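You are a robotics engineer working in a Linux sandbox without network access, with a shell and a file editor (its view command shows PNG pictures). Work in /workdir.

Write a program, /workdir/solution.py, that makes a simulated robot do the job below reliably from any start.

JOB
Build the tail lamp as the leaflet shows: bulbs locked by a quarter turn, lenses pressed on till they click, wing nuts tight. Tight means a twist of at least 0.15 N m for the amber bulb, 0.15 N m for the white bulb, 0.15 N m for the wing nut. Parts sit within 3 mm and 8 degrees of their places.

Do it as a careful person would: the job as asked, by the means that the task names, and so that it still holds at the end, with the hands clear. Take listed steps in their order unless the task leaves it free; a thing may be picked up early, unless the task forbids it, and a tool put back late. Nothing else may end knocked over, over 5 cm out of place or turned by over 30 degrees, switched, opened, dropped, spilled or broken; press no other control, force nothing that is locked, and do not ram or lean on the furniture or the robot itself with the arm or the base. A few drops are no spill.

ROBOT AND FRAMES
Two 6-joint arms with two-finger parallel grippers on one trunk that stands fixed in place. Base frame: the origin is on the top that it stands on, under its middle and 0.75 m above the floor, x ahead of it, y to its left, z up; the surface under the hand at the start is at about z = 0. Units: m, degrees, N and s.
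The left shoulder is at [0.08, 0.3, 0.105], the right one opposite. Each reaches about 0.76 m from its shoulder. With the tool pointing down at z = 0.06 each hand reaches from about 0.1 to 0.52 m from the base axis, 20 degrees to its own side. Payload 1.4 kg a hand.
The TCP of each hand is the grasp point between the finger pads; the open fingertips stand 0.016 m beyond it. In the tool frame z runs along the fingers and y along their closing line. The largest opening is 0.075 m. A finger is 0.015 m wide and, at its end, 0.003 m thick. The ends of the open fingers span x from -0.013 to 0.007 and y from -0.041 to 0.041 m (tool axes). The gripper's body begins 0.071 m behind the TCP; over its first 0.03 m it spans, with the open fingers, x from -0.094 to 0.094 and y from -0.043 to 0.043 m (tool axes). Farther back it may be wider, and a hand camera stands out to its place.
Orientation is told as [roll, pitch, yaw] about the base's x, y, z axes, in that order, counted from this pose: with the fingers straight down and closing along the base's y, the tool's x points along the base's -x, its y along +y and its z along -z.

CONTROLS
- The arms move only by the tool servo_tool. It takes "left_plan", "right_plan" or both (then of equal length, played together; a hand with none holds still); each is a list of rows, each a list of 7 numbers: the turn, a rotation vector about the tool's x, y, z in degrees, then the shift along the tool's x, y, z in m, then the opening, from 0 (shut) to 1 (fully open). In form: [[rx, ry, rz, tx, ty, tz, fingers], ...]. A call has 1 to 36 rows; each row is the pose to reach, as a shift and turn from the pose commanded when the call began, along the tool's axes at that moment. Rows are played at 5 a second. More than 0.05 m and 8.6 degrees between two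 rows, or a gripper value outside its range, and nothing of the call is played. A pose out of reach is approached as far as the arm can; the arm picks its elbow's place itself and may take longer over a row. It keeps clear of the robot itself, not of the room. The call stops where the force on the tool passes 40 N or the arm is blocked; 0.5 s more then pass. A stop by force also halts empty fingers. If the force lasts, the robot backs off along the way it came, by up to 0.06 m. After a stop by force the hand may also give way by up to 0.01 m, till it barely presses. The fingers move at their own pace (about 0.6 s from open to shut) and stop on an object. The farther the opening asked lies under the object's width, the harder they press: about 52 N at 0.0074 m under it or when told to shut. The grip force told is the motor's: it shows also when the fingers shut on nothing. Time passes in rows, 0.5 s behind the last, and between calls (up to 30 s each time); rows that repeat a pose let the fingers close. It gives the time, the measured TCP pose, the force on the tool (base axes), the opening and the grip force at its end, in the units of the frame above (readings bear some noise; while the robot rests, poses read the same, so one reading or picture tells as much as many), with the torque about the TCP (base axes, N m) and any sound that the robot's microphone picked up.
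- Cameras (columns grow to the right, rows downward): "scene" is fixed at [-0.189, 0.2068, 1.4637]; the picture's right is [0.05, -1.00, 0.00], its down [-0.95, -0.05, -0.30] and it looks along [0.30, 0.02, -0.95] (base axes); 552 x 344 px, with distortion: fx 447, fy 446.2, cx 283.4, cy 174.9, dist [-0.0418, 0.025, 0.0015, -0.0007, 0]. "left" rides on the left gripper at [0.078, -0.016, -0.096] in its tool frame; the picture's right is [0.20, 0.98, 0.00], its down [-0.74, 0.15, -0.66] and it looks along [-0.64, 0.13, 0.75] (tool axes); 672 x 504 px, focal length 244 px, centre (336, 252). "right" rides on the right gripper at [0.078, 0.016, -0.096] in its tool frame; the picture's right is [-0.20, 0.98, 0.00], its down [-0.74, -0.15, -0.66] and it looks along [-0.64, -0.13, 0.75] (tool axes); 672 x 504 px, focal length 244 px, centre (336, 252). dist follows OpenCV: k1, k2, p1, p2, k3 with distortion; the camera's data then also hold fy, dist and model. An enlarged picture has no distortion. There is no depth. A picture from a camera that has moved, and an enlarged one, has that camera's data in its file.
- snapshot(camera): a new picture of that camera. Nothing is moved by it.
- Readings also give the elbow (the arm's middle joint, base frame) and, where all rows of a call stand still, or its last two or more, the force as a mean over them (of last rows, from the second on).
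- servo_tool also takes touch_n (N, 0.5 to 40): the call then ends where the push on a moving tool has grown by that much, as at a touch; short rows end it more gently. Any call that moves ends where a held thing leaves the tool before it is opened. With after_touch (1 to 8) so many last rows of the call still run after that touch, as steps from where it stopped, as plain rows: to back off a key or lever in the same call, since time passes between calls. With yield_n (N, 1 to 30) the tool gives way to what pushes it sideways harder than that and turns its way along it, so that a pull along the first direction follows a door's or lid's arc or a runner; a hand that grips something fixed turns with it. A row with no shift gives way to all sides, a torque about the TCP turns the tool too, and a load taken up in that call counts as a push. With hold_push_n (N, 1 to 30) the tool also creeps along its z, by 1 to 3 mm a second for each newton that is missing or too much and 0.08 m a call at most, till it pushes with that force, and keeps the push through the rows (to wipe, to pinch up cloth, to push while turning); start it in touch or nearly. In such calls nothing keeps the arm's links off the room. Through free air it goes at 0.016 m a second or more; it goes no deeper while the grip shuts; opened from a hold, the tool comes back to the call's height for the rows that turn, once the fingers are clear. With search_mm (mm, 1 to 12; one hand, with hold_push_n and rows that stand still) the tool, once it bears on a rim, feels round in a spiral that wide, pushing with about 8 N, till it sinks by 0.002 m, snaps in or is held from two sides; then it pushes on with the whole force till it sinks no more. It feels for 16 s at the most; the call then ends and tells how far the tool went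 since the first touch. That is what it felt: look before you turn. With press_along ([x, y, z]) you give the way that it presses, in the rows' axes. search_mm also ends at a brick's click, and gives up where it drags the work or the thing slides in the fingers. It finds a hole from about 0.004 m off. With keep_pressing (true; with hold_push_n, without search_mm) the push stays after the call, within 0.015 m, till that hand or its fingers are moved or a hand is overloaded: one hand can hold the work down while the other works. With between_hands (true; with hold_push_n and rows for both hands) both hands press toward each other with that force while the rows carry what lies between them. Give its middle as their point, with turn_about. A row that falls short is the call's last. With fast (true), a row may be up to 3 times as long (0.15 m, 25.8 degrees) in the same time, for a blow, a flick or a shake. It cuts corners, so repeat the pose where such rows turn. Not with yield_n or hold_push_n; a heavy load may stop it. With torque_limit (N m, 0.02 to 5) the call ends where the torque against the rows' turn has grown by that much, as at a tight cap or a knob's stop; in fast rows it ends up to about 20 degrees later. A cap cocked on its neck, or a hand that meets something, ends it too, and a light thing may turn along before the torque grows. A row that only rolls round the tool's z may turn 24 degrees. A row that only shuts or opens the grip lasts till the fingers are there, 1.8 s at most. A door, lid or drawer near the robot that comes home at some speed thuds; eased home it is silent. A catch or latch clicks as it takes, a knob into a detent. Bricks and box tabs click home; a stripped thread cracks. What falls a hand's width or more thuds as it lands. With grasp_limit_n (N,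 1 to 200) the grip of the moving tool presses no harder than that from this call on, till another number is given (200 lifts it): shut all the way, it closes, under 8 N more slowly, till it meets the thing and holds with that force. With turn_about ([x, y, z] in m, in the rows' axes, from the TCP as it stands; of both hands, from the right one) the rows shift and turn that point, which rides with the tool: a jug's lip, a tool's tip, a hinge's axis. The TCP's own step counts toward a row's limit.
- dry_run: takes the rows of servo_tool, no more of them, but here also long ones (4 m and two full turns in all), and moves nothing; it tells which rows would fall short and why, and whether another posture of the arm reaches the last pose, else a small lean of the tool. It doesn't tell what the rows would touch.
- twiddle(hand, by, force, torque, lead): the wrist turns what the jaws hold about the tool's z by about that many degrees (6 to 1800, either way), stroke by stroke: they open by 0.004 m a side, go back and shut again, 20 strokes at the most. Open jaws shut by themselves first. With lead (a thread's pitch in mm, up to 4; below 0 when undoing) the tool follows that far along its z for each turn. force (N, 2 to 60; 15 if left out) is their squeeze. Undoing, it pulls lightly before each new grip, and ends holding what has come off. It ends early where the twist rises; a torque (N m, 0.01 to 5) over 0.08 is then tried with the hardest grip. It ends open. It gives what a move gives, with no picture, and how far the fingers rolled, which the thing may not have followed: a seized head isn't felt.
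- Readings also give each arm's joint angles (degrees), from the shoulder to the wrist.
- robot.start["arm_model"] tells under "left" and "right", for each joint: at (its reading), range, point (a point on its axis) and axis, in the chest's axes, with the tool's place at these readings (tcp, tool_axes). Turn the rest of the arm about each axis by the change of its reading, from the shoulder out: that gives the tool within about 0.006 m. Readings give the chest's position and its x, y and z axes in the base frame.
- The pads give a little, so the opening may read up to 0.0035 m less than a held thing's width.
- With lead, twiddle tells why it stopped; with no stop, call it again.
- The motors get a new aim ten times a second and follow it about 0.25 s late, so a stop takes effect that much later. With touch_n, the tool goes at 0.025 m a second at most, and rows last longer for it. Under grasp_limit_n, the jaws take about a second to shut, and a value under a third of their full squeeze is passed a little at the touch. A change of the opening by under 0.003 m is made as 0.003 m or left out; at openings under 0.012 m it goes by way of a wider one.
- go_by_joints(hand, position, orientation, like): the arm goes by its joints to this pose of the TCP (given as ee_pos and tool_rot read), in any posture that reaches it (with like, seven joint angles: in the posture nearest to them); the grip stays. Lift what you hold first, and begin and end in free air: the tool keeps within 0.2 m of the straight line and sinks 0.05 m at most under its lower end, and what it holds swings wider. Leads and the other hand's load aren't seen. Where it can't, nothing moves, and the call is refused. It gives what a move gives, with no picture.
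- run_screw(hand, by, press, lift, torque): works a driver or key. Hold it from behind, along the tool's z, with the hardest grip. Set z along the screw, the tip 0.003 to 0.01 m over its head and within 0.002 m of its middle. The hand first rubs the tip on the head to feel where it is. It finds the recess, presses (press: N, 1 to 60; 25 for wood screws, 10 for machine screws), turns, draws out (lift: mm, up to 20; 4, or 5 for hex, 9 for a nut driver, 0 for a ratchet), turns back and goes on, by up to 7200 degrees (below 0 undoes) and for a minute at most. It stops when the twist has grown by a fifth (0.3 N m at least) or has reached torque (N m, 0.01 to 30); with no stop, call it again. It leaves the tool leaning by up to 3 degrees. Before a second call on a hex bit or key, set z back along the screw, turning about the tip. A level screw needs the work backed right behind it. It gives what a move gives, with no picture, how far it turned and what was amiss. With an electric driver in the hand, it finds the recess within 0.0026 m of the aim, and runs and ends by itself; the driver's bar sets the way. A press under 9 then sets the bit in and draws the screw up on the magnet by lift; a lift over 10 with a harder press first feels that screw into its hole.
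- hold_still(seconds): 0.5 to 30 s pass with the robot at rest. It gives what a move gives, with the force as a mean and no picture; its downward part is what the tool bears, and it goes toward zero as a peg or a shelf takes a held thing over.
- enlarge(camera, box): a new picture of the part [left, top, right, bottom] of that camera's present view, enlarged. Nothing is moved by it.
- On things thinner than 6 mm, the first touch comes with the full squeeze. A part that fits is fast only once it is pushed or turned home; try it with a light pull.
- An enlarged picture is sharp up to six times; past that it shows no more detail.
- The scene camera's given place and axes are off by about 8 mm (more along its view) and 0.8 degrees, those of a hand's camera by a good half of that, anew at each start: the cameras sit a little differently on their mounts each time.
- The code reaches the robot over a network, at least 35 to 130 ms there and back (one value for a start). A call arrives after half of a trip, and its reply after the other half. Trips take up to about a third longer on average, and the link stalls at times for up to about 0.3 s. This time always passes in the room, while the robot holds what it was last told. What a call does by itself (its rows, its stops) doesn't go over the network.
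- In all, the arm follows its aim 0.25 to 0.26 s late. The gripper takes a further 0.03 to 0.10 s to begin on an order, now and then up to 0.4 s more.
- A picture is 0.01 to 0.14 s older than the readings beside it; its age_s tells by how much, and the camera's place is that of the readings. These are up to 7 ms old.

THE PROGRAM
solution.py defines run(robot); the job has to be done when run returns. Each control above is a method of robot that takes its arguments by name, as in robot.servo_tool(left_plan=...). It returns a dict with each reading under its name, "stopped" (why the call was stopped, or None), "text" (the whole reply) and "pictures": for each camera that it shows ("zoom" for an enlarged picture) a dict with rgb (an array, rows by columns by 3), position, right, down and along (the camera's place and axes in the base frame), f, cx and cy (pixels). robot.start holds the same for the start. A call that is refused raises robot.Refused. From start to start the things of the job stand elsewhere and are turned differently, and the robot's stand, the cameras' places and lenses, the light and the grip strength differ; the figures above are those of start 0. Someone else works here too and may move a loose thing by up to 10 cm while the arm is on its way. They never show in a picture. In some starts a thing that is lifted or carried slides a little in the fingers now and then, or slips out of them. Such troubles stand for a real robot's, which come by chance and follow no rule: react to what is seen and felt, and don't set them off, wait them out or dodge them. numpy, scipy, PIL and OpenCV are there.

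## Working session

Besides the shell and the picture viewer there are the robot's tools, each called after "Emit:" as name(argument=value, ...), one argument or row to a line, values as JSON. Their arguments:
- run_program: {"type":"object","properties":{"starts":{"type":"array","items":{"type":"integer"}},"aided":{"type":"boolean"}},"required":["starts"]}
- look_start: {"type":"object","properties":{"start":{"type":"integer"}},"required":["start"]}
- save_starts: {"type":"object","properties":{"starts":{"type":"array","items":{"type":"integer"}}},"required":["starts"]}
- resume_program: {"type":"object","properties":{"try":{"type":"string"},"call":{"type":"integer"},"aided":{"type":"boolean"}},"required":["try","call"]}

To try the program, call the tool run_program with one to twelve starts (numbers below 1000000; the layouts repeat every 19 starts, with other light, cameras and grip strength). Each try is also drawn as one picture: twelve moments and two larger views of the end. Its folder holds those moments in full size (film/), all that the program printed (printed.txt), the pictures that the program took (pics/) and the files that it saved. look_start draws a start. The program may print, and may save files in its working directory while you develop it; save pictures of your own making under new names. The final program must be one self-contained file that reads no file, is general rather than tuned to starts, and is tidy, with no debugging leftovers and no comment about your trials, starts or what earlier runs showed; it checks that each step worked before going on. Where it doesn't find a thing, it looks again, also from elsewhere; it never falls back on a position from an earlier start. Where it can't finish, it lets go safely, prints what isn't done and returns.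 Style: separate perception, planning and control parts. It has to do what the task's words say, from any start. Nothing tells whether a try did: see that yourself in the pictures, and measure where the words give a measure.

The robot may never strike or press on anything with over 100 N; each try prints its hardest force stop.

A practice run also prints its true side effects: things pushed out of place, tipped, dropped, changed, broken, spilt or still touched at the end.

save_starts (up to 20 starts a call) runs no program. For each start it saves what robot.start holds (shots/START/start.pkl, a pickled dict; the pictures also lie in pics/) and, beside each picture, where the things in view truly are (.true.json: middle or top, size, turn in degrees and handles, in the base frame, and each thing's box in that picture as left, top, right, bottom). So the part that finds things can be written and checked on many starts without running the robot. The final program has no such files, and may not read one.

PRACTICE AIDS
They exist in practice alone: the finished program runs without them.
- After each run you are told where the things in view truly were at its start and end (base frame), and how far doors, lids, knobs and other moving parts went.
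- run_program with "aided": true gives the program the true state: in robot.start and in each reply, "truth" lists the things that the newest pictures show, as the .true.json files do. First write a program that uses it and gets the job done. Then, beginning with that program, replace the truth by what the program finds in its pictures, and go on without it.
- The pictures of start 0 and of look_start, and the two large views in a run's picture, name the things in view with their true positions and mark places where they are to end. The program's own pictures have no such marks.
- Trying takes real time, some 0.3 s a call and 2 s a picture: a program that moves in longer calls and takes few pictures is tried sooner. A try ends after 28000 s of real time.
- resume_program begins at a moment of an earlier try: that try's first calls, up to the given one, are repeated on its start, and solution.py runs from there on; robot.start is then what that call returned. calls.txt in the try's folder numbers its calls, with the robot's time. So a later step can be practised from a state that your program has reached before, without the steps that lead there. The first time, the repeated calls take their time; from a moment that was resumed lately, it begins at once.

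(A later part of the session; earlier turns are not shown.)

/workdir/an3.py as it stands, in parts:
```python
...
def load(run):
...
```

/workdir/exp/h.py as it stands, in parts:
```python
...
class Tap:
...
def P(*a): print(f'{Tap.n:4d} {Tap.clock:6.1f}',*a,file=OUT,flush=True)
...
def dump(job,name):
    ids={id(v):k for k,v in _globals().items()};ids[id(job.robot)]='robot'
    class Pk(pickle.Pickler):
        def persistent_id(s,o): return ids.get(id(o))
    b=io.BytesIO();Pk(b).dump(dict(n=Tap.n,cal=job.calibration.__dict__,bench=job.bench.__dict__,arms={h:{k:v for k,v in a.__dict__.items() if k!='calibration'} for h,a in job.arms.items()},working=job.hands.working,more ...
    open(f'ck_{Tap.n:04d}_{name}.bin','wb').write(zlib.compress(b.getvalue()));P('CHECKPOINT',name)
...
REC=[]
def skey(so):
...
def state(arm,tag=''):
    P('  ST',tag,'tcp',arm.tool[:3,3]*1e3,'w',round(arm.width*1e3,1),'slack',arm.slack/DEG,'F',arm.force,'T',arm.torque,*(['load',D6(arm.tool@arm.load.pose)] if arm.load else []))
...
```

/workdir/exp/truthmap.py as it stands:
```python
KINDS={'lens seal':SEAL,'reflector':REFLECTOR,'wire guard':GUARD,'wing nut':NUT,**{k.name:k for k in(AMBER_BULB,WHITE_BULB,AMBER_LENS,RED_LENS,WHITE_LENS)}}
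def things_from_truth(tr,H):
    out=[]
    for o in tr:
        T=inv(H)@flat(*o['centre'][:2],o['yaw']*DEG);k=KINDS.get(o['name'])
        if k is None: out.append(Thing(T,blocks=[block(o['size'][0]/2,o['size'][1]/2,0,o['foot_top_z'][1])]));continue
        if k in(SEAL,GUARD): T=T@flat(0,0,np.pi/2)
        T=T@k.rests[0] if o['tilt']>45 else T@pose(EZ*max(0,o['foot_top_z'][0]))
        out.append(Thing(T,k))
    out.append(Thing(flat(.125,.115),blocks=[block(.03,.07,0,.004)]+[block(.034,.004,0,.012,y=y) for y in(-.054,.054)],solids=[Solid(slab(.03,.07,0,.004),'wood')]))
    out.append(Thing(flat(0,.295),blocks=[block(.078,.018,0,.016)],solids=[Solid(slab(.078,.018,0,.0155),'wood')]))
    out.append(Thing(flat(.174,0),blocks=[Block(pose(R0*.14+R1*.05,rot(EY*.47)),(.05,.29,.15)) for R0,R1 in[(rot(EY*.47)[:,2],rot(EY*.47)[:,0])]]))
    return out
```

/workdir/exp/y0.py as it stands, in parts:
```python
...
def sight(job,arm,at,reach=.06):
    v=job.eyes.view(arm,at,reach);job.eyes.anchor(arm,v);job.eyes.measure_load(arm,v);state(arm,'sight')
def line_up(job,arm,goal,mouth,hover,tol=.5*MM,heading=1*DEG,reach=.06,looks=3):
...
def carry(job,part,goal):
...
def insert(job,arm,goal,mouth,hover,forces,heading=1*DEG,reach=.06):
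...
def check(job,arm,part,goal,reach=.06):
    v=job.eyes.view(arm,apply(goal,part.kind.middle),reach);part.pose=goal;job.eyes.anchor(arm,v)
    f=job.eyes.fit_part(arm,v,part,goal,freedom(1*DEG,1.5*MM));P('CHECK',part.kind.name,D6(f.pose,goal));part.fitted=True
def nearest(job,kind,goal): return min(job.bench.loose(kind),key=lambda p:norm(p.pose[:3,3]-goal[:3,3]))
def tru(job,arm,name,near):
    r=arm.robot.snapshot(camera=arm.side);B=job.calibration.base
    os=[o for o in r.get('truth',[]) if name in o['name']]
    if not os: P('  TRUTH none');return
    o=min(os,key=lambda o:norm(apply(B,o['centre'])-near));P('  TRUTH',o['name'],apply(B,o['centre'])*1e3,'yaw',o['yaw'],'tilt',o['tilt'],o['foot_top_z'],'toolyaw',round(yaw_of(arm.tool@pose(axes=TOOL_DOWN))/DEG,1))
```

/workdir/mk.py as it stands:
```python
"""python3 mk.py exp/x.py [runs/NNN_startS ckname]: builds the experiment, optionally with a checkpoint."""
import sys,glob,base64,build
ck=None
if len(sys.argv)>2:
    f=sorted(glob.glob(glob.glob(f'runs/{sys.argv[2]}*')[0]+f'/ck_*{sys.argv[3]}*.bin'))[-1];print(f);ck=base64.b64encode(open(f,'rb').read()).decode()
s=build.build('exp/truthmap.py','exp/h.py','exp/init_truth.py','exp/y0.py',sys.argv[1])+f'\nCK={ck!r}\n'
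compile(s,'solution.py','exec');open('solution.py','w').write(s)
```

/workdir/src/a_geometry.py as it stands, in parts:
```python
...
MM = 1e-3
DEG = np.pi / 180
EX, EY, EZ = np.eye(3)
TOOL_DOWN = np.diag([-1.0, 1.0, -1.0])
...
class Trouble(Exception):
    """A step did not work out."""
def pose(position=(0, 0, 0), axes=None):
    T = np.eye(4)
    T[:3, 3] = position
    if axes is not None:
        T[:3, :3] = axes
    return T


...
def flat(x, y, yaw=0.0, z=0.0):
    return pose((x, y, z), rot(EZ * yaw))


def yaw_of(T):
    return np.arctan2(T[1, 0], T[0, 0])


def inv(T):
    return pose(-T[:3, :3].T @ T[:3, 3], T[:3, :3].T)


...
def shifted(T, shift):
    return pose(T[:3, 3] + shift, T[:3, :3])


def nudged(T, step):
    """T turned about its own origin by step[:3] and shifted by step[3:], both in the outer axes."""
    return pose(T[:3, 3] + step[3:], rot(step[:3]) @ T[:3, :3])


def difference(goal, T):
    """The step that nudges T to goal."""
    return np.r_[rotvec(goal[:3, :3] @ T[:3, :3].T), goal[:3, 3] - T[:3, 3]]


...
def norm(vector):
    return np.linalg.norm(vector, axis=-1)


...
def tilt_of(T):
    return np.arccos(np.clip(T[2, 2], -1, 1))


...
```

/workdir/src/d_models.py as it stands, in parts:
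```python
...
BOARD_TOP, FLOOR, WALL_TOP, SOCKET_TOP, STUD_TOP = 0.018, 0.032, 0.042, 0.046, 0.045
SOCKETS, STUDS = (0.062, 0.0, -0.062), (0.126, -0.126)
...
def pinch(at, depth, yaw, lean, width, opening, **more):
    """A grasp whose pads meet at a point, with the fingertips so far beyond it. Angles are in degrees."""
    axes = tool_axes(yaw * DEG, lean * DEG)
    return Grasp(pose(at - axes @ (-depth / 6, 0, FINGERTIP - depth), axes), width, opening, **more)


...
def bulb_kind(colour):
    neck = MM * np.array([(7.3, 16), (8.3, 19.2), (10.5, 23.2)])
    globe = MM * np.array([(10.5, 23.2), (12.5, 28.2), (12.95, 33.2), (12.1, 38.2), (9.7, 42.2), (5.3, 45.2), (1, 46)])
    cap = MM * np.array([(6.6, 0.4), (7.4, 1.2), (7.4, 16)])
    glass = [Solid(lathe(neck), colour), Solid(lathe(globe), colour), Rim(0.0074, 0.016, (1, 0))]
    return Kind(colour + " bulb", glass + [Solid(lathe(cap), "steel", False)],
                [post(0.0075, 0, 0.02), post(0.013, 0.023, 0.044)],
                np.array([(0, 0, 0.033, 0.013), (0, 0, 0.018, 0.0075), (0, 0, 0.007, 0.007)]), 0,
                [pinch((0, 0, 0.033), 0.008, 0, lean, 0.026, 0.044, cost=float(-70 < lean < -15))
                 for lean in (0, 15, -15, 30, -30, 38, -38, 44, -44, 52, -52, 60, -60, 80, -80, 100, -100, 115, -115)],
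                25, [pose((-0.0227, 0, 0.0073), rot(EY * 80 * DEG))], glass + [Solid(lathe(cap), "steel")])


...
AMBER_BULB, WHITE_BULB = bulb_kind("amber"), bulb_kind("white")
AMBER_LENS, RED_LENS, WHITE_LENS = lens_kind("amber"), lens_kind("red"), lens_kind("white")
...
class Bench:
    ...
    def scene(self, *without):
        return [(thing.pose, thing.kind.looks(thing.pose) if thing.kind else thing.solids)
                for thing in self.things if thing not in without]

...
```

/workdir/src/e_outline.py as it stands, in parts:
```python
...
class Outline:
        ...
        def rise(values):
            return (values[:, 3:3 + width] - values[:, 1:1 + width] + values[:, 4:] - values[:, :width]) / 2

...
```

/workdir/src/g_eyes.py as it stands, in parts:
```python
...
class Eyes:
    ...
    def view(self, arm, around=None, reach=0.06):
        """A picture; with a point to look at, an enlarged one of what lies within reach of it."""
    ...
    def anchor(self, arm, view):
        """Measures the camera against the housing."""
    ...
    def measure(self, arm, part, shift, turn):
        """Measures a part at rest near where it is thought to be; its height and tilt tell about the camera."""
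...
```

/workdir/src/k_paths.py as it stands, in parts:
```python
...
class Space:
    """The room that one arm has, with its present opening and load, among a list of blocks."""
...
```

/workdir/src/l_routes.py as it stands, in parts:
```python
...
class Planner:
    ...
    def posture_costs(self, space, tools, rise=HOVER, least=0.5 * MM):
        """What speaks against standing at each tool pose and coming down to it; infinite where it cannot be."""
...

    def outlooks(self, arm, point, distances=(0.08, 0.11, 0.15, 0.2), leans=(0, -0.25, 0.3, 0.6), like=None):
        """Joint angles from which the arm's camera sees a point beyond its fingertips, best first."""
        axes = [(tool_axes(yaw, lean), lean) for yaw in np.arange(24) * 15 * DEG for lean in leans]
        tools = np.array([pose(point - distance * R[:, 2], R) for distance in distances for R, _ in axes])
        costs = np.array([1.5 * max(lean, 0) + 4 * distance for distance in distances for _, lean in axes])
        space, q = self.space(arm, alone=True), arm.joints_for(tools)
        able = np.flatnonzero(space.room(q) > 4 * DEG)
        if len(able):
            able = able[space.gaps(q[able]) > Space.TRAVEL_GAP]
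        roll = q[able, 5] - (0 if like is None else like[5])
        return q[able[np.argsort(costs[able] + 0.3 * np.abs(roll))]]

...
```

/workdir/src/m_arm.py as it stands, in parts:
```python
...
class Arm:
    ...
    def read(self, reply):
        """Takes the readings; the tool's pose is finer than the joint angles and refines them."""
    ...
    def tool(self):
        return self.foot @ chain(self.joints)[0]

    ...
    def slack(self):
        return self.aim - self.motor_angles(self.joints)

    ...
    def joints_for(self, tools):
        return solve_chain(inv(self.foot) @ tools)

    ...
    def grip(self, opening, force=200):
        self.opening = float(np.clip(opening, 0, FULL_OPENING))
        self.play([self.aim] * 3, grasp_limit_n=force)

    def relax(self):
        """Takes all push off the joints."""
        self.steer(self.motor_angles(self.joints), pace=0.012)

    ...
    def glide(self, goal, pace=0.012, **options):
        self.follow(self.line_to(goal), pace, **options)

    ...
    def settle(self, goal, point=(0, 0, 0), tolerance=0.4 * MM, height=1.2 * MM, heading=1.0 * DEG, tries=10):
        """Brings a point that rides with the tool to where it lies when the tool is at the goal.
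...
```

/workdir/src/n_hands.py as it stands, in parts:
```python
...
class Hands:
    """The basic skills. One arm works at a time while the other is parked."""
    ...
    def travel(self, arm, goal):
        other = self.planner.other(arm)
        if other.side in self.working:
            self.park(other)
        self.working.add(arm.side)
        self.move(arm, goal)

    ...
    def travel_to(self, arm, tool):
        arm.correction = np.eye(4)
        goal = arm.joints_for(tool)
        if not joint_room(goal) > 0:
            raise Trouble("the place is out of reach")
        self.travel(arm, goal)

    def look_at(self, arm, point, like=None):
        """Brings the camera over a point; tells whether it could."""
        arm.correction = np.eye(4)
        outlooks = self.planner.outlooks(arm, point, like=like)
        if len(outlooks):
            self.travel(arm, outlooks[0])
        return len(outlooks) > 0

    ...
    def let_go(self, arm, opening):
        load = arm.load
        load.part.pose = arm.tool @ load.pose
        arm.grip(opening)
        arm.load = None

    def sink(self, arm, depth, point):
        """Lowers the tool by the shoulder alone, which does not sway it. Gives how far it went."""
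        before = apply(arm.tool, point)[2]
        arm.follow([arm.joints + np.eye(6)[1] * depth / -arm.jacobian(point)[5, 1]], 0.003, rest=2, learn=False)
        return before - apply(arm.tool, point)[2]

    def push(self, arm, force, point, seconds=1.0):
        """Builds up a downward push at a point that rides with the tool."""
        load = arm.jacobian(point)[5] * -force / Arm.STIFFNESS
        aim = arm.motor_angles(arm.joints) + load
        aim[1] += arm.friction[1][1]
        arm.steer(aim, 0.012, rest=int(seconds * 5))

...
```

```bash
cd /workdir && cat runs/020*/out.txt | sed 's/slack \[[^]]*\]//; s/ T \[[^]]*\]//' | cut -c1-330 | grep -v "fit \|settle \|sight\|sink" | head -120
```

```text
 269  383.1   ST settled tcp [-6.21  2.28 85.52] w 24.2  F [ 0.5  0.3 -1.2] load [ -0.24  -0.22 -30.16   0.12  -0.59  48.88]
 270  383.1   TRUTH white bulb [-2.2  -0.68 71.  ] yaw 165.0 tilt 4 [0.047, 0.095] toolyaw -29.3
 271  385.4   ST sunk tcp [-5.68  1.55 81.91] w 24.2  F [-0.2  3.5  1.7] load [  0.03  -0.09 -30.12   0.61  -1.13  45.25]
 272  403.4    << servo_tool None the left tool went since the first touch: [-0.0002, 0.0006, -0.0019]
 272  403.4   ST searched tcp [-1.09  4.2  68.04] w 24.2  F [-0.8  0.7  6.9] load [ -8.91  -8.27 -29.4    8.72  -5.06  33.27]
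 273  403.4   TRUTH white bulb [ 0.82 -2.64 58.  ] yaw 165.0 tilt 0 [0.035, 0.081] toolyaw -7.1
 275  406.1   ST out tcp [-5.07  4.08 72.5 ] w 24.2  F [-0.6  0.2  1.1] load [ -6.01  -2.2  -29.3    1.58  -2.54  36.4 ]
 283  415.6   ST settled tcp [-4.4   3.64 84.82] w 24.2  F [ 1.  -1.3  0.3] load [ -0.19  -0.51 -29.87   3.15   0.01  48.61]
 284  415.6   TRUTH white bulb [ 1.8  -0.69 71.  ] yaw 167.0 tilt 8 [0.047, 0.096] toolyaw -23.1
 285  417.9   ST sunk tcp [-4.19  3.29 81.85] w 24.2  F [-0.5  3.3  3.1] load [  0.08  -0.34 -29.81   3.3   -0.14  45.61]
 286  436.1    << servo_tool None the left tool went since the first touch: [-0.0008, -0.0043, -0.0018]
 286  436.1   ST searched tcp [ 0.36 -6.5  77.1 ] w 24.2  F [ 1.7 -0.2  9.6] load [ -7.63  -6.87 -31.67  10.28 -15.81  42.52]
 287  436.1   TRUTH white bulb [  3.93 -10.66  69.  ] yaw 163.0 tilt 5 [0.045, 0.093] toolyaw -0.1
 289  438.8   ST out tcp [-6.59 -4.43 80.71] w 24.2  F [-0.5 -0.4  0.7] load [ -4.67  -1.27 -33.06   0.41 -11.27  44.86]
 295  447.1   ST settled tcp [-10.69   2.92  83.24] w 24.2  F [1.6 0.  0.2] load [ -0.35  -0.58 -29.77  -2.97  -0.96  49.52]
 296  447.1   TRUTH white bulb [-4.21 -1.83 72.  ] yaw 167.0 tilt 5 [0.048, 0.096] toolyaw -3.0
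 297  449.4   ST sunk tcp [-11.06   2.5   82.57] w 24.2  F [-2.8  4.8 11.4] load [ -0.18  -0.68 -29.83  -3.26  -1.3   48.86]
 298  461.2    << servo_tool None the left tool went since the first touch: [0.0052, 0.0079, 0.0105]
 298  461.2   ST searched tcp [-7.01  9.07 91.87] w 24.2  F [ 1.6 10.4 17.1] load [ -3.15  -5.47 -26.26   3.3    3.46  59.1 ]
 299  461.2   TRUTH white bulb [ 1.68  6.25 83.  ] yaw 171.0 tilt 10 [0.057, 0.108] toolyaw 28.7
 301  463.9   ST out tcp [-14.41  17.01  81.88] w 24.2  F [ 0.5 -1.1  0.1] load [  1.69   1.21 -27.04  -7.26  14.91  47.88]
 306  469.0   ST settled tcp [-6.87  6.29 82.11] w 24.2  F [ 0.8 -1.7  0.2] load [ -0.16  -0.22 -29.8    0.52   2.55  48.33]
 307  469.0   TRUTH white bulb [-1.3   2.21 71.  ] yaw 167.0 tilt 4 [0.047, 0.094] toolyaw -4.4
 308  471.5   ST sunk tcp [-6.93  6.68 81.55] w 24.2  F [-2.6  4.3  9.6] load [  0.06  -0.25 -29.82   0.51   3.05  47.77]
 309  488.2    << servo_tool None the left tool went since the first touch: [0.0008, 0.0017, -0.0002]
 309  488.2   ST searched tcp [-5.65  9.07 80.74] w 24.2  F [ 0.7 -3.1 -1.6] load [ -1.42   0.09 -31.79   1.23   4.41  46.96]
 310  488.2   TRUTH white bulb [-0.32  3.23 70.  ] yaw 165.0 tilt 4 [0.046, 0.094] toolyaw -0.9
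 312  491.0   ST out tcp [-12.05  20.7   81.87] w 24.2  F [-0.4  0.8  0.2] load [  3.92   6.35 -32.39  -7.88  20.    47.35]
 321  500.7   ST settled tcp [-7.08 -0.06 82.9 ] w 24.2  F [ 1.7 -0.3  0.4] load [ -0.26  -0.36 -29.8    0.38  -3.92  49.33]
 322  500.7   TRUTH white bulb [-1.26 -3.77 71.  ] yaw 167.0 tilt 4 [0.048, 0.095] toolyaw -2.6
 323  503.1   ST sunk tcp [-6.91  0.23 82.58] w 24.2  F [-3.3  6.  10.3] load [ -0.15  -0.41 -29.79   0.59  -3.57  49.02]
 324  518.0    << servo_tool stopped in row 5 (left hand): the force on the tool passed its limit at 40 N (the readings are from after the stop); the commanded pose is now the measured one the left tool went since the first touch: [-0.0082, -0.0129, 0.0172] | stops so far: 1, the hardest at 40 N | stopped in row 5 (left hand): t
 324  518.0   ST searched tcp [-14.77 -12.97  99.64] w 24.2  F [ 0.1 -1.7 -3.9] load [ -5.97  -8.22 -32.    -4.09 -21.44  67.84]
 325  518.0   TRUTH white bulb [ -8.07 -17.87  90.  ] yaw 165.0 tilt 13 [0.064, 0.116] toolyaw 51.4
 326  519.9    << servo_tool None stops so far: 1, the hardest at 40 N
 327  520.7    << go_by_joints None stops so far: 1, the hardest at 40 N
 327  520.7   ST out tcp [-17.25  -8.18 123.09] w 24.2  F [ 0.3 -0.2  1.3] load [ -3.65  -5.88 -32.21  -7.48 -15.07  90.62]
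 328  522.1    << servo_tool None stops so far: 1, the hardest at 40 N
 330  524.4    << servo_tool None stops so far: 1, the hardest at 40 N
 332  525.8    << servo_tool None stops so far: 1, the hardest at 40 N
 333  526.8    << servo_tool None stops so far: 1, the hardest at 40 N
 333  526.8   ST settled tcp [-10.5    6.3   83.08] w 24.2  F [ 0.6 -0.4  1.1] load [ -0.23   0.01 -29.49  -3.22   2.44  49.53]
 334  526.8   TRUTH white bulb [-3.42  3.26 72.  ] yaw 167.0 tilt 4 [0.048, 0.096] toolyaw -2.3
 335  528.9    << servo_tool None stops so far: 1, the hardest at 40 N
 335  528.9   ST sunk tcp [-10.5    6.25  82.01] w 24.2  F [-1.   4.2  8.6] load [ -0.03   0.04 -29.45  -3.21   2.51  48.45]
 336  540.8    << servo_tool stopped in row 5 (left hand): the force on the tool passed its limit at 40 N (the readings are from after the stop); the commanded pose is now the measured one the left tool went since the first touch: [0.0017, -0.0054, 0.0085] | stops so far: 2, the hardest at 40 N | stopped in row 5 (left hand): th
 336  540.8   ST searched tcp [-7.84  1.26 90.14] w 24.2  F [ 0.9 -0.8 -0.9] load [ -4.39  -3.5  -30.5    0.68  -5.56  57.35]
 337  540.8   TRUTH white bulb [-1.34 -2.72 80.  ] yaw 166.0 tilt 8 [0.055, 0.105] toolyaw 24.6
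 338  542.7    << servo_tool None stops so far: 2, the hardest at 40 N
 339  543.5    << go_by_joints None stops so far: 2, the hardest at 40 N
 339  543.5   ST out tcp [-10.45   6.   115.15] w 24.2  F [-0.1 -0.5 -1.1] load [ -2.84  -1.84 -30.78  -2.63   0.25  81.99]
 339  543.5 END
```

```bash
cd /workdir && python3 - <<'E'
def sub(f,a,b):
    s=open(f).read();assert a in s,(f,a);open(f,'w').write(s.replace(a,b))
sub('src/d_models.py','''    neck = MM * np.array([(7.3, 16), (8.3, 19.2), (10.5, 23.2)])
    globe = MM * np.array([(10.5, 23.2), (12.5, 28.2), (12.95, 33.2), (12.1, 38.2), (9.7, 42.2), (5.3, 45.2), (1, 46)])''',
'''    neck = MM * np.array([(7.3, 16), (8.3, 19.1)])
    globe = MM * np.array([(8.3, 19.1), (11.7, 25), (12.95, 31), (12.4, 37), (9.3, 42.5), (5.3, 45), (1, 46)])''')
E
cat > exp/y6.py <<'E'
def tl(arm): return round(tilt_of(arm.tool@pose(axes=TOOL_DOWN))/DEG,1)
_c=Hands.close_on
def experiment(job):
    H=job.hands
    def close_on(s,arm,part,grasp):
        P('tool tilt',tl(arm));tru(job,arm,'bulb',part.middle);_c(s,arm,part,grasp);state(arm,'closed');P('tool tilt',tl(arm));tru(job,arm,'bulb',part.middle)
    Hands.close_on=close_on
    for y,kind in zip(SOCKETS,(AMBER_BULB,WHITE_BULB,WHITE_BULB)):
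        goal=flat(0,y,0,FLOOR);part=nearest(job,kind,goal)
        H.look_at(job.arms['left'],part.middle);job.eyes.measure(job.arms['left'],part,3*MM,15*DEG)
        arm,goal=carry(job,part,shifted(goal,EZ*.001));P('tool tilt',tl(arm),'load',tilt_of(arm.tool@arm.load.pose)/DEG);tru(job,arm,'bulb',part.middle)
        H.travel_to(arm,shifted(goal@inv(arm.load.pose),EZ*.03));P('tool tilt',tl(arm),'load',tilt_of(arm.tool@arm.load.pose)/DEG);tru(job,arm,'bulb',goal[:3,3]+EZ*.05)
        sight(job,arm,goal[:3,3]+EZ*.04)
        goal[2,3]=.0355;pt=arm.load.pose[:3,3]
        insert(job,arm,goal,.0105,.015,(4,8,13),5*DEG);arm.glide(shifted(goal,EZ*.001)@inv(arm.load.pose),.006);state(arm,'glid');arm.relax()
        job.hands.let_go(arm,.040);job.hands.rise(arm,.035);check(job,arm,part,goal);dump(job,'bulb')
E
python3 mk.py exp/y6.py 017 refl
```

```text
runs/017_start17/ck_0177_refl.bin
```

Emit:
resume_program(
  try="017_start17",
  call=177,
  aided=true,
)

```text
start 17: the program ran to its end; ended at 439 s after 142 calls; force stops 0; side effects: none; picture: runs/021_start17/film.png
truly, at the start (base frame, m): lens seal middle [0.455, 0.095, 0.014], turned -90.0 degrees; reflector middle [0.127, -0.094, 0.007], turned -162.0 degrees; reflector middle [0.479, 0.256, 0.007], turned -113.0 degrees; reflector middle [0.141, -0.012, 0.007], turned 15.0 degrees; wire guard middle [0.435, -0.196, 0.032], turned -86.0 degrees; amber bulb middle [0.243, 0.372, 0.011], turned 152.0 degrees; white bulb middle [0.322, 0.373, 0.011], turned 46.0 degrees; white bulb middle [0.398, 0.233, 0.011], turned -179.0 degrees; amber lens middle [0.305, -0.319, 0.026], turned -134.0 degrees; red lens middle [0.317, -0.466, 0.026], turned -62.0 degrees; white lens middle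 [0.194, -0.177, 0.026], turned -82.0 degrees; wing nut middle [0.254, -0.049, 0.009], turned -77.0 degrees; wing nut middle [0.209, -0.054, 0.007], turned 27.0 degrees; slider block middle [0.42, -0.545, 0.009], turned -90.0 degrees; slider block middle [0.36, -0.545, 0.009], turned -90.0 degrees; cross pin middle [0.281, -0.545, 0.015], turned -90.0 degrees
truly, at the end (base frame, m): lens seal middle [0.329, -0.019, 0.034], turned -90.0 degrees; reflector middle [0.33, -0.02, 0.039], turned 105.0 degrees; reflector middle [0.33, -0.082, 0.039], turned -150.0 degrees; reflector middle [0.33, 0.042, 0.039], turned 45.0 degrees; wire guard middle [0.435, -0.196, 0.032], turned -86.0 degrees; amber bulb middle [0.33, 0.042, 0.058], turned 151.0 degrees; white bulb middle [0.33, -0.082, 0.058], turned -150.0 degrees; white bulb middle [0.33, -0.02, 0.058], turned 165.0 degrees; amber lens middle [0.305, -0.319, 0.026], turned -134.0 degrees; red lens middle [0.317, -0.466, 0.026], turned -62.0 degrees; white lens middle [0.194, -0.177, 0.026], turned -82.0 degrees; wing nut middle [0.254, -0.049, 0.009], turned -77.0 degrees; wing nut middle [0.209, -0.054, 0.007], turned 27.0 degrees; cross pin middle [0.281, -0.545, 0.015], turned -90.0 degrees; tail lamp leaflet middle [0.605, -0.008, 0.133], turned -88.0 degrees; slider block middle [0.36, -0.545, 0.009], turned -90.0 degrees
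```

```bash
cd /workdir && cat runs/021*/out.txt | sed 's/slack \[[^]]*\]//; s/ T \[[^]]*\]//; s/tcp \[[^]]*\]//' | cut -c6-150 | grep -v "fit housing\|settle\|sink\|close_on\|take \|CHECKP" | head -110
```

```text
 265.9      fit amber_bulb 156 0.81 [ 0.01 -0.    2.77  3.67 -1.22 -0.3 ]
 265.9 HOP amber bulb left True [ 14.91  16.13 -84.55 -85.3  379.3   21.  ] [-23.52 -56.77 -40.73  -5.37  67.37  68.85]
 270.2      fit amber_bulb 145 0.86 [ 0.38  0.04  0.04  1.29 -0.3  -1.98]
 274.0      fit amber_bulb 147 0.83 [ 0.05  0.01 -0.25 -1.72  0.69  0.24]
 277.0 tool tilt 20.4
 277.0   TRUTH amber bulb [-95.89 387.59  11.  ] yaw 152.0 tilt 80 [-0.009, 0.03] toolyaw -86.0
 279.3   ST closed  w 24.2  F [ 0.  -0.4  0.3]
 279.3 tool tilt 20.4
 279.3   TRUTH amber bulb [-95.89 387.59  11.  ] yaw 152.0 tilt 80 [-0.009, 0.03] toolyaw -86.0
 281.2   ST taken  w 24.2  F [-1.5  1.6 -4. ] load [ 58.71  63.98 -70.85 -89.74 413.05  42.54]
 281.2 tool tilt 20.4 load 79.96752718619602
 281.2   TRUTH amber bulb [-95.89 387.59  46.  ] yaw 152.0 tilt 80 [0.027, 0.066] toolyaw -86.1
 286.7 tool tilt 59.2 load 0.4662331841357093
 286.7   TRUTH amber bulb [-2.98 60.47 84.  ] yaw 150.0 tilt 1 [0.061, 0.107] toolyaw -44.6
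 286.7      fit amber_bulb 133 0.8 [ 0.27  0.14 -0.    0.12  0.13 -0.08]
 286.7      fit amber_bulb 130 0.92 [ 2.65  3.2   0.   -0.03  0.27 -0.39]
 286.7   ST sight  w 24.2  F [1.1 0.9 2.7] load [  1.2    4.4  -44.74  -1.54  63.51  61.82]
 288.5      fit amber_bulb 129 0.92 [-0.06 -0.    0.    0.03  0.04 -0.2 ]
 288.5      fit amber_bulb 129 0.91 [-0.11  0.06  0.    0.01  0.07 -0.23]
 288.5   ST sight  w 24.2  F [ 5.5 -0.9  0. ] load [ -0.12   1.16 -44.76   1.74  63.35  57.02]
 290.7      fit amber_bulb 128 0.89 [ 0.02  0.06  0.    0.11  0.   -0.27]
 290.7      fit amber_bulb 127 0.9 [ 0.24  0.52  0.06  0.18 -0.04 -0.31]
 290.7   ST sight  w 24.2  F [1.2 1.7 3.9] load [ -0.25  -1.04 -45.09   1.82  61.6   51.83]
 292.0      fit amber_bulb 127 0.91 [-0.02  0.    0.    0.03  0.01 -0.16]
 292.0      fit amber_bulb 127 0.91 [ 0.01  0.12  0.02  0.04  0.   -0.17]
 292.0   ST sight  w 24.2  F [ 0.6 -0.9 -1.2] load [ -0.06  -0.52 -45.24   0.64  62.25  48.38]
 301.2      fit amber_bulb 124 0.91 [-0.    0.01  0.    0.07  0.03 -0.15]
 301.2      fit amber_bulb 124 0.9 [ 0.09  0.16  0.05  0.09  0.02 -0.17]
 301.2   ST sight  w 24.2  F [ 2.1 -1.3  0. ] load [ -0.13  -0.56 -45.16   0.63  61.88  48.57]
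 303.4   ST sunk  w 24.2  F [-1.5  1.6  2.3] load [  0.11  -0.18 -45.17   0.82  61.83  45.37]
 304.8   ST push4  w 24.2  F [0.5 0.4 4.7] load [  0.43  -0.2  -45.18   1.21  62.33  44.67]
 306.6   ST push8  w 24.2  F [ 3.4 -2.2  4.7] load [  0.94   0.33 -44.95   2.51  63.5   38.23]
 309.4   ST glid  w 24.2  F [1.6 3.3 5. ] load [  0.35  -0.29 -44.65   3.62  62.13  36.29]
 314.3      fit amber_bulb 113 0.83 [ 0.38  0.63  0.03  2.94 -0.69 -0.07]
 314.3 CHECK amber bulb [ 0.38  0.63  0.03  2.72 -0.56 -0.07]
 318.7      fit white_bulb 143 0.95 [ 0.32  0.19  0.49  5.02 -2.76 -1.93]
 318.7 HOP white bulb left False [ -0.    -0.   -56.87  76.57 244.2   21.03] [  -0.      0.    -90.01 -132.4   126.84   21.03]
 321.8      fit white_bulb 145 0.93 [ 0.37  0.2  -0.1  -0.33  0.01 -1.94]
 325.1      fit white_bulb 143 0.8 [ 0.24  0.18 -0.18 -0.11  0.21 -0.71]
 328.3 tool tilt 0.2
 328.3   TRUTH white bulb [ 63.77 251.67  11.  ] yaw -179.0 tilt 80 [-0.009, 0.03] toolyaw -57.4
 330.6   ST closed  w 24.2  F [ 1.  -1.1  0.6]
 330.6 tool tilt 0.2
 330.6   TRUTH white bulb [ 63.77 251.67  11.  ] yaw -179.0 tilt 80 [-0.009, 0.03] toolyaw -57.4
 332.7   ST taken  w 24.2  F [ 0.4  0.  -3.8] load [ 39.82  73.12 -47.52  57.89 270.97  41.38]
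 335.9      fit white_bulb 102 0.93 [ 0.54  0.03  0.17  0.57  0.33 -0.12]
 335.9      fit white_bulb 104 0.96 [2.68 0.33 0.9  0.27 1.31 1.43]
 344.1    put_down 
 344.1 HOP white bulb left True [  15.69   15.69  -89.01 -133.77  125.33   21.  ] [-15.7  -58.58 -27.19  -6.58   3.8   68.85]
 346.1      fit white_bulb 148 0.8 [ 0.03  0.01  0.07 -0.76  2.37 -0.29]
 349.0      fit white_bulb 143 0.83 [ 0.03  0.01  0.1   0.26  0.06 -0.04]
 353.0 tool tilt 20.2
 353.0   TRUTH white bulb [-138.23  132.22   11.  ] yaw 148.0 tilt 80 [-0.009, 0.03] toolyaw -90.1
 355.3   ST closed  w 24.2  F [ 0.7  0.4 -0.2]
 355.3 tool tilt 20.2
 355.3   TRUTH white bulb [-137.23  132.24   11.  ] yaw 148.0 tilt 80 [-0.008, 0.03] toolyaw -90.1
 357.2   ST taken  w 24.2  F [ 1.8  0.2 -3.7] load [  62.01   61.73  -73.8  -133.77  161.2    41.59]
 357.2 tool tilt 20.2 load 79.99590315393965
 357.2   TRUTH white bulb [-137.23  132.24   45.  ] yaw 148.0 tilt 80 [0.026, 0.065] toolyaw -90.1
 362.7 tool tilt 59.3 load 0.6691328817024097
 362.7   TRUTH white bulb [-1.94 -1.48 83.  ] yaw 165.0 tilt 2 [0.06, 0.106] toolyaw -30.7
 362.7      fit white_bulb 127 0.67 [-0.14  0.18  0.01  0.14  0.22  0.3 ]
 362.7      fit white_bulb 124 0.86 [ 0.    3.77  0.11 -0.12  0.36  0.14]
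 362.7   ST sight  w 24.2  F [-1.4 -1.5  2. ] load [ -0.6    4.63 -30.15   0.77  -0.35  59.88]
 364.6      fit white_bulb 119 0.85 [-0.04  0.07  0.    0.02 -0.04 -0.07]
 364.6      fit white_bulb 120 0.88 [ 0.13  0.74  0.1  -0.09  0.02 -0.11]
 364.6   ST sight  w 24.2  F [ 4.8 -4.6  0.4] load [ -0.14   0.66 -30.4    1.59  -1.53  61.25]
 366.9      fit white_bulb 125 0.87 [-0.02  0.08  0.    0.04 -0.03 -0.07]
 366.9      fit white_bulb 125 0.85 [ 0.12  0.57  0.02  0.   -0.01 -0.09]
 366.9   ST sight  w 24.2  F [1.1 0.3 3.8] load [  0.01  -0.42 -29.97  -0.64   0.29  49.99]
 369.2      fit white_bulb 123 0.9 [ 0.03  0.05  0.    0.03 -0.04 -0.06]
 369.2      fit white_bulb 123 0.9 [ 0.19  0.41  0.07  0.05 -0.05 -0.08]
 369.2   ST sight  w 24.2  F [0.6 0.2 0.5] load [ -0.31  -0.31 -29.47  -0.89   0.12  49.06]
 372.4      fit white_bulb 123 0.91 [-0.01  0.06  0.    0.04 -0.01 -0.03]
 372.4      fit white_bulb 123 0.91 [ 0.11  0.43  0.    0.03  0.   -0.05]
 372.4   ST sight  w 24.2  F [ 1.7 -0.8  1.5] load [ -0.34  -0.64 -29.31   0.22  -0.    49.34]
 374.9   ST sunk  w 24.2  F [0.8 1.8 3.4] load [  0.05  -0.4  -29.32   0.24  -0.22  45.54]
 376.3   ST push4  w 24.2  F [-1.   1.5  3.6] load [  0.23  -0.4  -29.29   0.91   0.42  45.  ]
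 378.1   ST push8  w 24.2  F [ 3.5 -2.2  5.8] load [  1.02  -0.02 -28.86   2.65   1.01  35.87]
 381.1   ST glid  w 24.2  F [ 5.9 -8.6 -2.2] load [  0.13  -0.46 -29.62   3.46   0.78  36.3 ]
 385.4      fit white_bulb 118 0.31 [ 0.31  0.09  0.01  0.23 -0.16  0.52]
 385.4 CHECK white bulb [ 0.31  0.09  0.01  0.2  -0.06  0.52]
 391.4      fit white_bulb 157 0.86 [ 0.06  0.09 -1.65  4.39 -0.69  0.93]
 391.4 HOP white bulb left True [ -4.46 -41.84 -11.62 -21.14 396.69  18.08] [  53.94    7.1  -156.66   -3.74  -63.     73.12]
 394.5      fit white_bulb 164 0.8 [-0.07  0.02 -0.13 -0.86  0.19  0.64]
 399.4      fit white_bulb 165 0.78 [-0.01  0.01  0.21  1.07  0.2   1.7 ]
 403.4 tool tilt 42.4
 403.4   TRUTH white bulb [-14.41 390.17  11.  ] yaw 46.0 tilt 80 [-0.009, 0.03] toolyaw -12.0
 405.6   ST closed  w 24.2  F [1.5 0.  0.9]
 405.6 tool tilt 42.4
 405.6   TRUTH white bulb [-14.39 389.17  11.  ] yaw 47.0 tilt 81 [-0.008, 0.03] toolyaw -12.0
 407.7   ST taken  w 24.2  F [ 0.8 -0.5 -3.7] load [ -8.54 -80.07 -10.26  17.55 388.37  44.13]
 407.7 tool tilt 42.8 load 80.38385403188104
 407.7   TRUTH white bulb [-13.41 390.19  47.  ] yaw 47.0 tilt 81 [0.028, 0.067] toolyaw -12.4
 414.7 tool tilt 37.1 load 1.2273727770546337
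 414.7   TRUTH white bulb [ -1.74 -66.68  87.  ] yaw -150.0 tilt 2 [0.063, 0.11] toolyaw -164.4
 414.7      fit white_bulb 89 0.84 [ 0.02 -0.07 -0.   -0.15 -0.13 -0.  ]
 414.7      fit white_bulb 90 0.83 [-0.02 -0.36 -0.03 -0.1  -0.12  0.09]
 414.7   ST sight  w 24.2  F [0.  0.6 2. ] load [  -0.09   -1.54 -165.36   -3.27  -64.74   63.6 ]
 416.2      fit white_bulb 100 0.8 [ 0.03 -0.11  0.   -0.16 -0.1  -0.02]
 416.2      fit white_bulb 98 0.82 [ 0.12  0.43 -0.04 -0.27 -0.12 -0.25]
 416.2   ST sight  w 24.2  F [-3.   8.7 -1. ] load [   0.37    0.11 -165.36   -1.84  -61.39   61.58]
 418.5      fit white_bulb 94 0.86 [-0.02 -0.01  0.   -0.08 -0.03 -0.03]
 418.5      fit white_bulb 94 0.85 [-0.16  0.9   0.01 -0.27 -0.11 -0.36]
 418.5   ST sight  w 24.2  F [-1.1 -1.4  3.4] load [   0.25   -0.56 -165.12   -0.79  -61.91   48.47]
 427.7      fit white_bulb 93 0.86 [-0.05  0.03 -0.   -0.11 -0.06 -0.02]
 427.7      fit white_bulb 94 0.9 [-0.72  0.86  0.1  -0.32 -0.2   0.04]
 427.7   ST sight  w 24.2  F [-0.1 -2.4  0.3] load [  -0.45   -0.23 -165.63   -0.76  -62.38   47.63]
 430.0      fit white_bulb 94 0.81 [-0.05  0.05 -0.   -0.08 -0.05 -0.03]
 430.0      fit white_bulb 94 0.87 [-1.    1.26  0.05 -0.37 -0.26  0.1 ]
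```

```bash
cd /workdir && python3 - <<'E'
def sub(f,a,b):
    s=open(f).read();assert a in s,(f,a);open(f,'w').write(s.replace(a,b))
sub('src/l_routes.py','''    def outlooks(''','''    def stroke(self, part, grasps, wanted):
        """The arm and grasp that turn a standing part farthest clockwise, and the tool's poses along that turn."""
        step, blocks, options = 7.5 * DEG, self.blocks(part), []
        count = round(2 * np.pi / step)
        for arm, grasp in itertools.product(self.arms.values(), grasps):
            tools = np.array([part.pose @ flat(0, 0, -k * step) @ grasp.tool for k in range(count)])
            costs = self.posture_costs(Space(arm, blocks, grasp.opening), tools, rise=0.015)
            q = np.nan_to_num(arm.joints_for(tools))
            smooth = np.abs(q - np.roll(q, 1, 0)).max(1) < 3 * step
            for first in range(0, count, count // (part.kind.folds or count)):
                run = (first + np.arange(int(np.ceil(wanted / step)) + 1)) % count
                run = run[np.cumprod(np.isfinite(costs[run]) & (smooth[run] | (run == first))) > 0]
                if len(run) > 1:
                    merit = 10 * len(run) * step - costs[run].mean() - grasp.cost - 0.3 * norm(q[first] - arm.joints)
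                    options.append((merit, arm, grasp, tools[run]))
        if not options:
            raise Trouble(f"no hand can turn the {part.kind.name}")
        return max(options, key=lambda option: option[0])[1:]

    def outlooks(''')
E
cat >> exp/y0.py <<'E'
def twist(job,part,grasps,wanted,squeeze,lead,name,push=0):
    H=job.hands;arm,grasp,tools=job.planner.stroke(part,grasps,wanted);P('STROKE',arm.side,[g is grasp for g in grasps].index(True),len(tools)*7.5-7.5,round(yaw_of(tools[0]@pose(axes=TOOL_DOWN))/DEG))
    arm.opening=grasp.opening;H.travel_to(arm,shifted(tools[0],EZ*.015));job.eyes.anchor(arm,job.eyes.view(arm,part.pose[:3,3],.07))
    arm.glide(tools[0],.008);arm.settle(tools[0],tolerance=1*MM,tries=3);arm.grip(0,squeeze);state(arm,'gripped');tru(job,arm,name,part.middle)
    T0=arm.tool;ax=part.pose[:3,3]
    for k in range(1,len(tools)):
        if k%3 and k<len(tools)-1: continue
        a=k*7.5*DEG;arm.glide(nudged(pose(ax),np.r_[0,0,-a,0,0,-lead*a/2/np.pi-push])@pose(-ax)@T0,learn=False,rest=1);state(arm,'turn')
        if np.abs(arm.slack[5])>2.6*DEG or arm.torque[2]>.4: break
    tru(job,arm,name,part.middle);done=difference(arm.tool,T0)[2]
    arm.relax();arm.grip(grasp.opening);H.rise(arm,.02);return done
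def shapes(job,at,n,tag,reach=.05):
    for h,arm in job.arms.items():
        q=job.planner.outlooks(arm,at,(.06,.09),(0,.35,.7,-.3))
        if not len(q): continue
        pick=[0]
        while len(pick)<min(n,len(q)): pick.append(int(np.argmax(norm((q[:,None]-q[pick])*(1,1,1,1,1,.5)).min(1))))
        for qq in sorted(q[pick],key=lambda q:q[5]):
            job.hands.travel(arm,qq);job.eyes.anchor(arm,job.eyes.view(arm,EZ*.03,.13));v=job.eyes.view(arm,at,reach)
            REC.append(dict(n=Tap.n,name=tag,jpg=cv2.imencode('.jpg',v.rgb.astype(np.uint8),[1,97])[1],f=v.focal,c=v.centre,cam=v.pose.copy(),grip=[(a,skey(b)) for a,b in v.gripper],solids='[]',scene=[(a,skey(b)) for a,b in job.bench.scene()]))
E
cat > exp/y7.py <<'E'
def experiment(job):
    H=job.hands;gs=[pinch((0,0,.033),.008,0,l,.026,.04) for l in(0,12,-12)]
    for part in [t for t in job.bench.things if t.kind in(AMBER_BULB,WHITE_BULB)]:
        twist(job,part,gs,120*DEG,25,.006,'bulb');part.pose[2,3]=.034
    dump(job,'turned');shapes(job,np.array((0,.062,.06)),3,'bulbshape',.035);dump(job,'shaped')
    for y,kind in zip(SOCKETS,(AMBER_LENS,RED_LENS,WHITE_LENS)):
        goal=flat(0,y,0,.035);part=nearest(job,kind,goal)
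        arm,goal=carry(job,part,shifted(goal,EZ*.001));goal[2,3]=.035;pt=arm.load.pose[:3,3];dump(job,'held')
        line_up(job,arm,goal,.011,.04,tol=.5*MM,heading=.7*DEG,reach=.08);tru(job,arm,'lens',goal[:3,3]+EZ*.04)
        for k in range(2): H.sink(arm,.006,pt);state(arm,'sunk')
        for f in(4,8,14,20,27):
            H.push(arm,f,pt,.6);state(arm,f'push{f}');tru(job,arm,'lens',goal[:3,3]+EZ*.03)
        arm.relax();H.let_go(arm,.066);H.rise(arm,.035);check(job,arm,part,goal,.08);dump(job,'lens')
E
python3 mk.py exp/y7.py 021 bulb
```

```text
runs/021_start17/ck_0319_bulb.bin
```

Emit:
resume_program(
  try="021_start17",
  call=319,
  aided=true,
)

```text
start 17: the program ran to its end; ended at 726 s after 189 calls; force stops 0; side effects: none; picture: runs/022_start17/film.png
truly, at the start (base frame, m): lens seal middle [0.455, 0.095, 0.014], turned -90.0 degrees; reflector middle [0.127, -0.094, 0.007], turned -162.0 degrees; reflector middle [0.479, 0.256, 0.007], turned -113.0 degrees; reflector middle [0.141, -0.012, 0.007], turned 15.0 degrees; wire guard middle [0.435, -0.196, 0.032], turned -86.0 degrees; amber bulb middle [0.243, 0.372, 0.011], turned 152.0 degrees; white bulb middle [0.322, 0.373, 0.011], turned 46.0 degrees; white bulb middle [0.398, 0.233, 0.011], turned -179.0 degrees; amber lens middle [0.305, -0.319, 0.026], turned -134.0 degrees; red lens middle [0.317, -0.466, 0.026], turned -62.0 degrees; white lens middle [0.194, -0.177, 0.026], turned -82.0 degrees; wing nut middle [0.254, -0.049, 0.009], turned -77.0 degrees; wing nut middle [0.209, -0.054, 0.007], turned 27.0 degrees; slider block middle [0.42, -0.545, 0.009], turned -90.0 degrees; slider block middle [0.36, -0.545, 0.009], turned -90.0 degrees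; cross pin middle [0.281, -0.545, 0.015], turned -90.0 degrees
truly, at the end (base frame, m): lens seal middle [0.329, -0.019, 0.034], turned -90.0 degrees; reflector middle [0.33, -0.02, 0.039], turned 105.0 degrees; reflector middle [0.33, -0.082, 0.039], turned -151.0 degrees; reflector middle [0.33, 0.043, 0.039], turned 46.0 degrees; wire guard middle [0.435, -0.196, 0.032], turned -86.0 degrees; amber bulb middle [0.33, 0.042, 0.057], turned 61.0 degrees; white bulb middle [0.33, -0.02, 0.057], turned 76.0 degrees; amber lens middle [0.33, 0.042, 0.061], turned 0.0 degrees; red lens middle [0.33, -0.02, 0.061], turned 90.0 degrees; white lens middle [0.33, -0.082, 0.062], turned 0.0 degrees; wing nut middle [0.254, -0.049, 0.009], turned -77.0 degrees; wing nut middle [0.209, -0.054, 0.007], turned 27.0 degrees; tail lamp leaflet middle [0.605, -0.008, 0.133], turned -88.0 degrees
```

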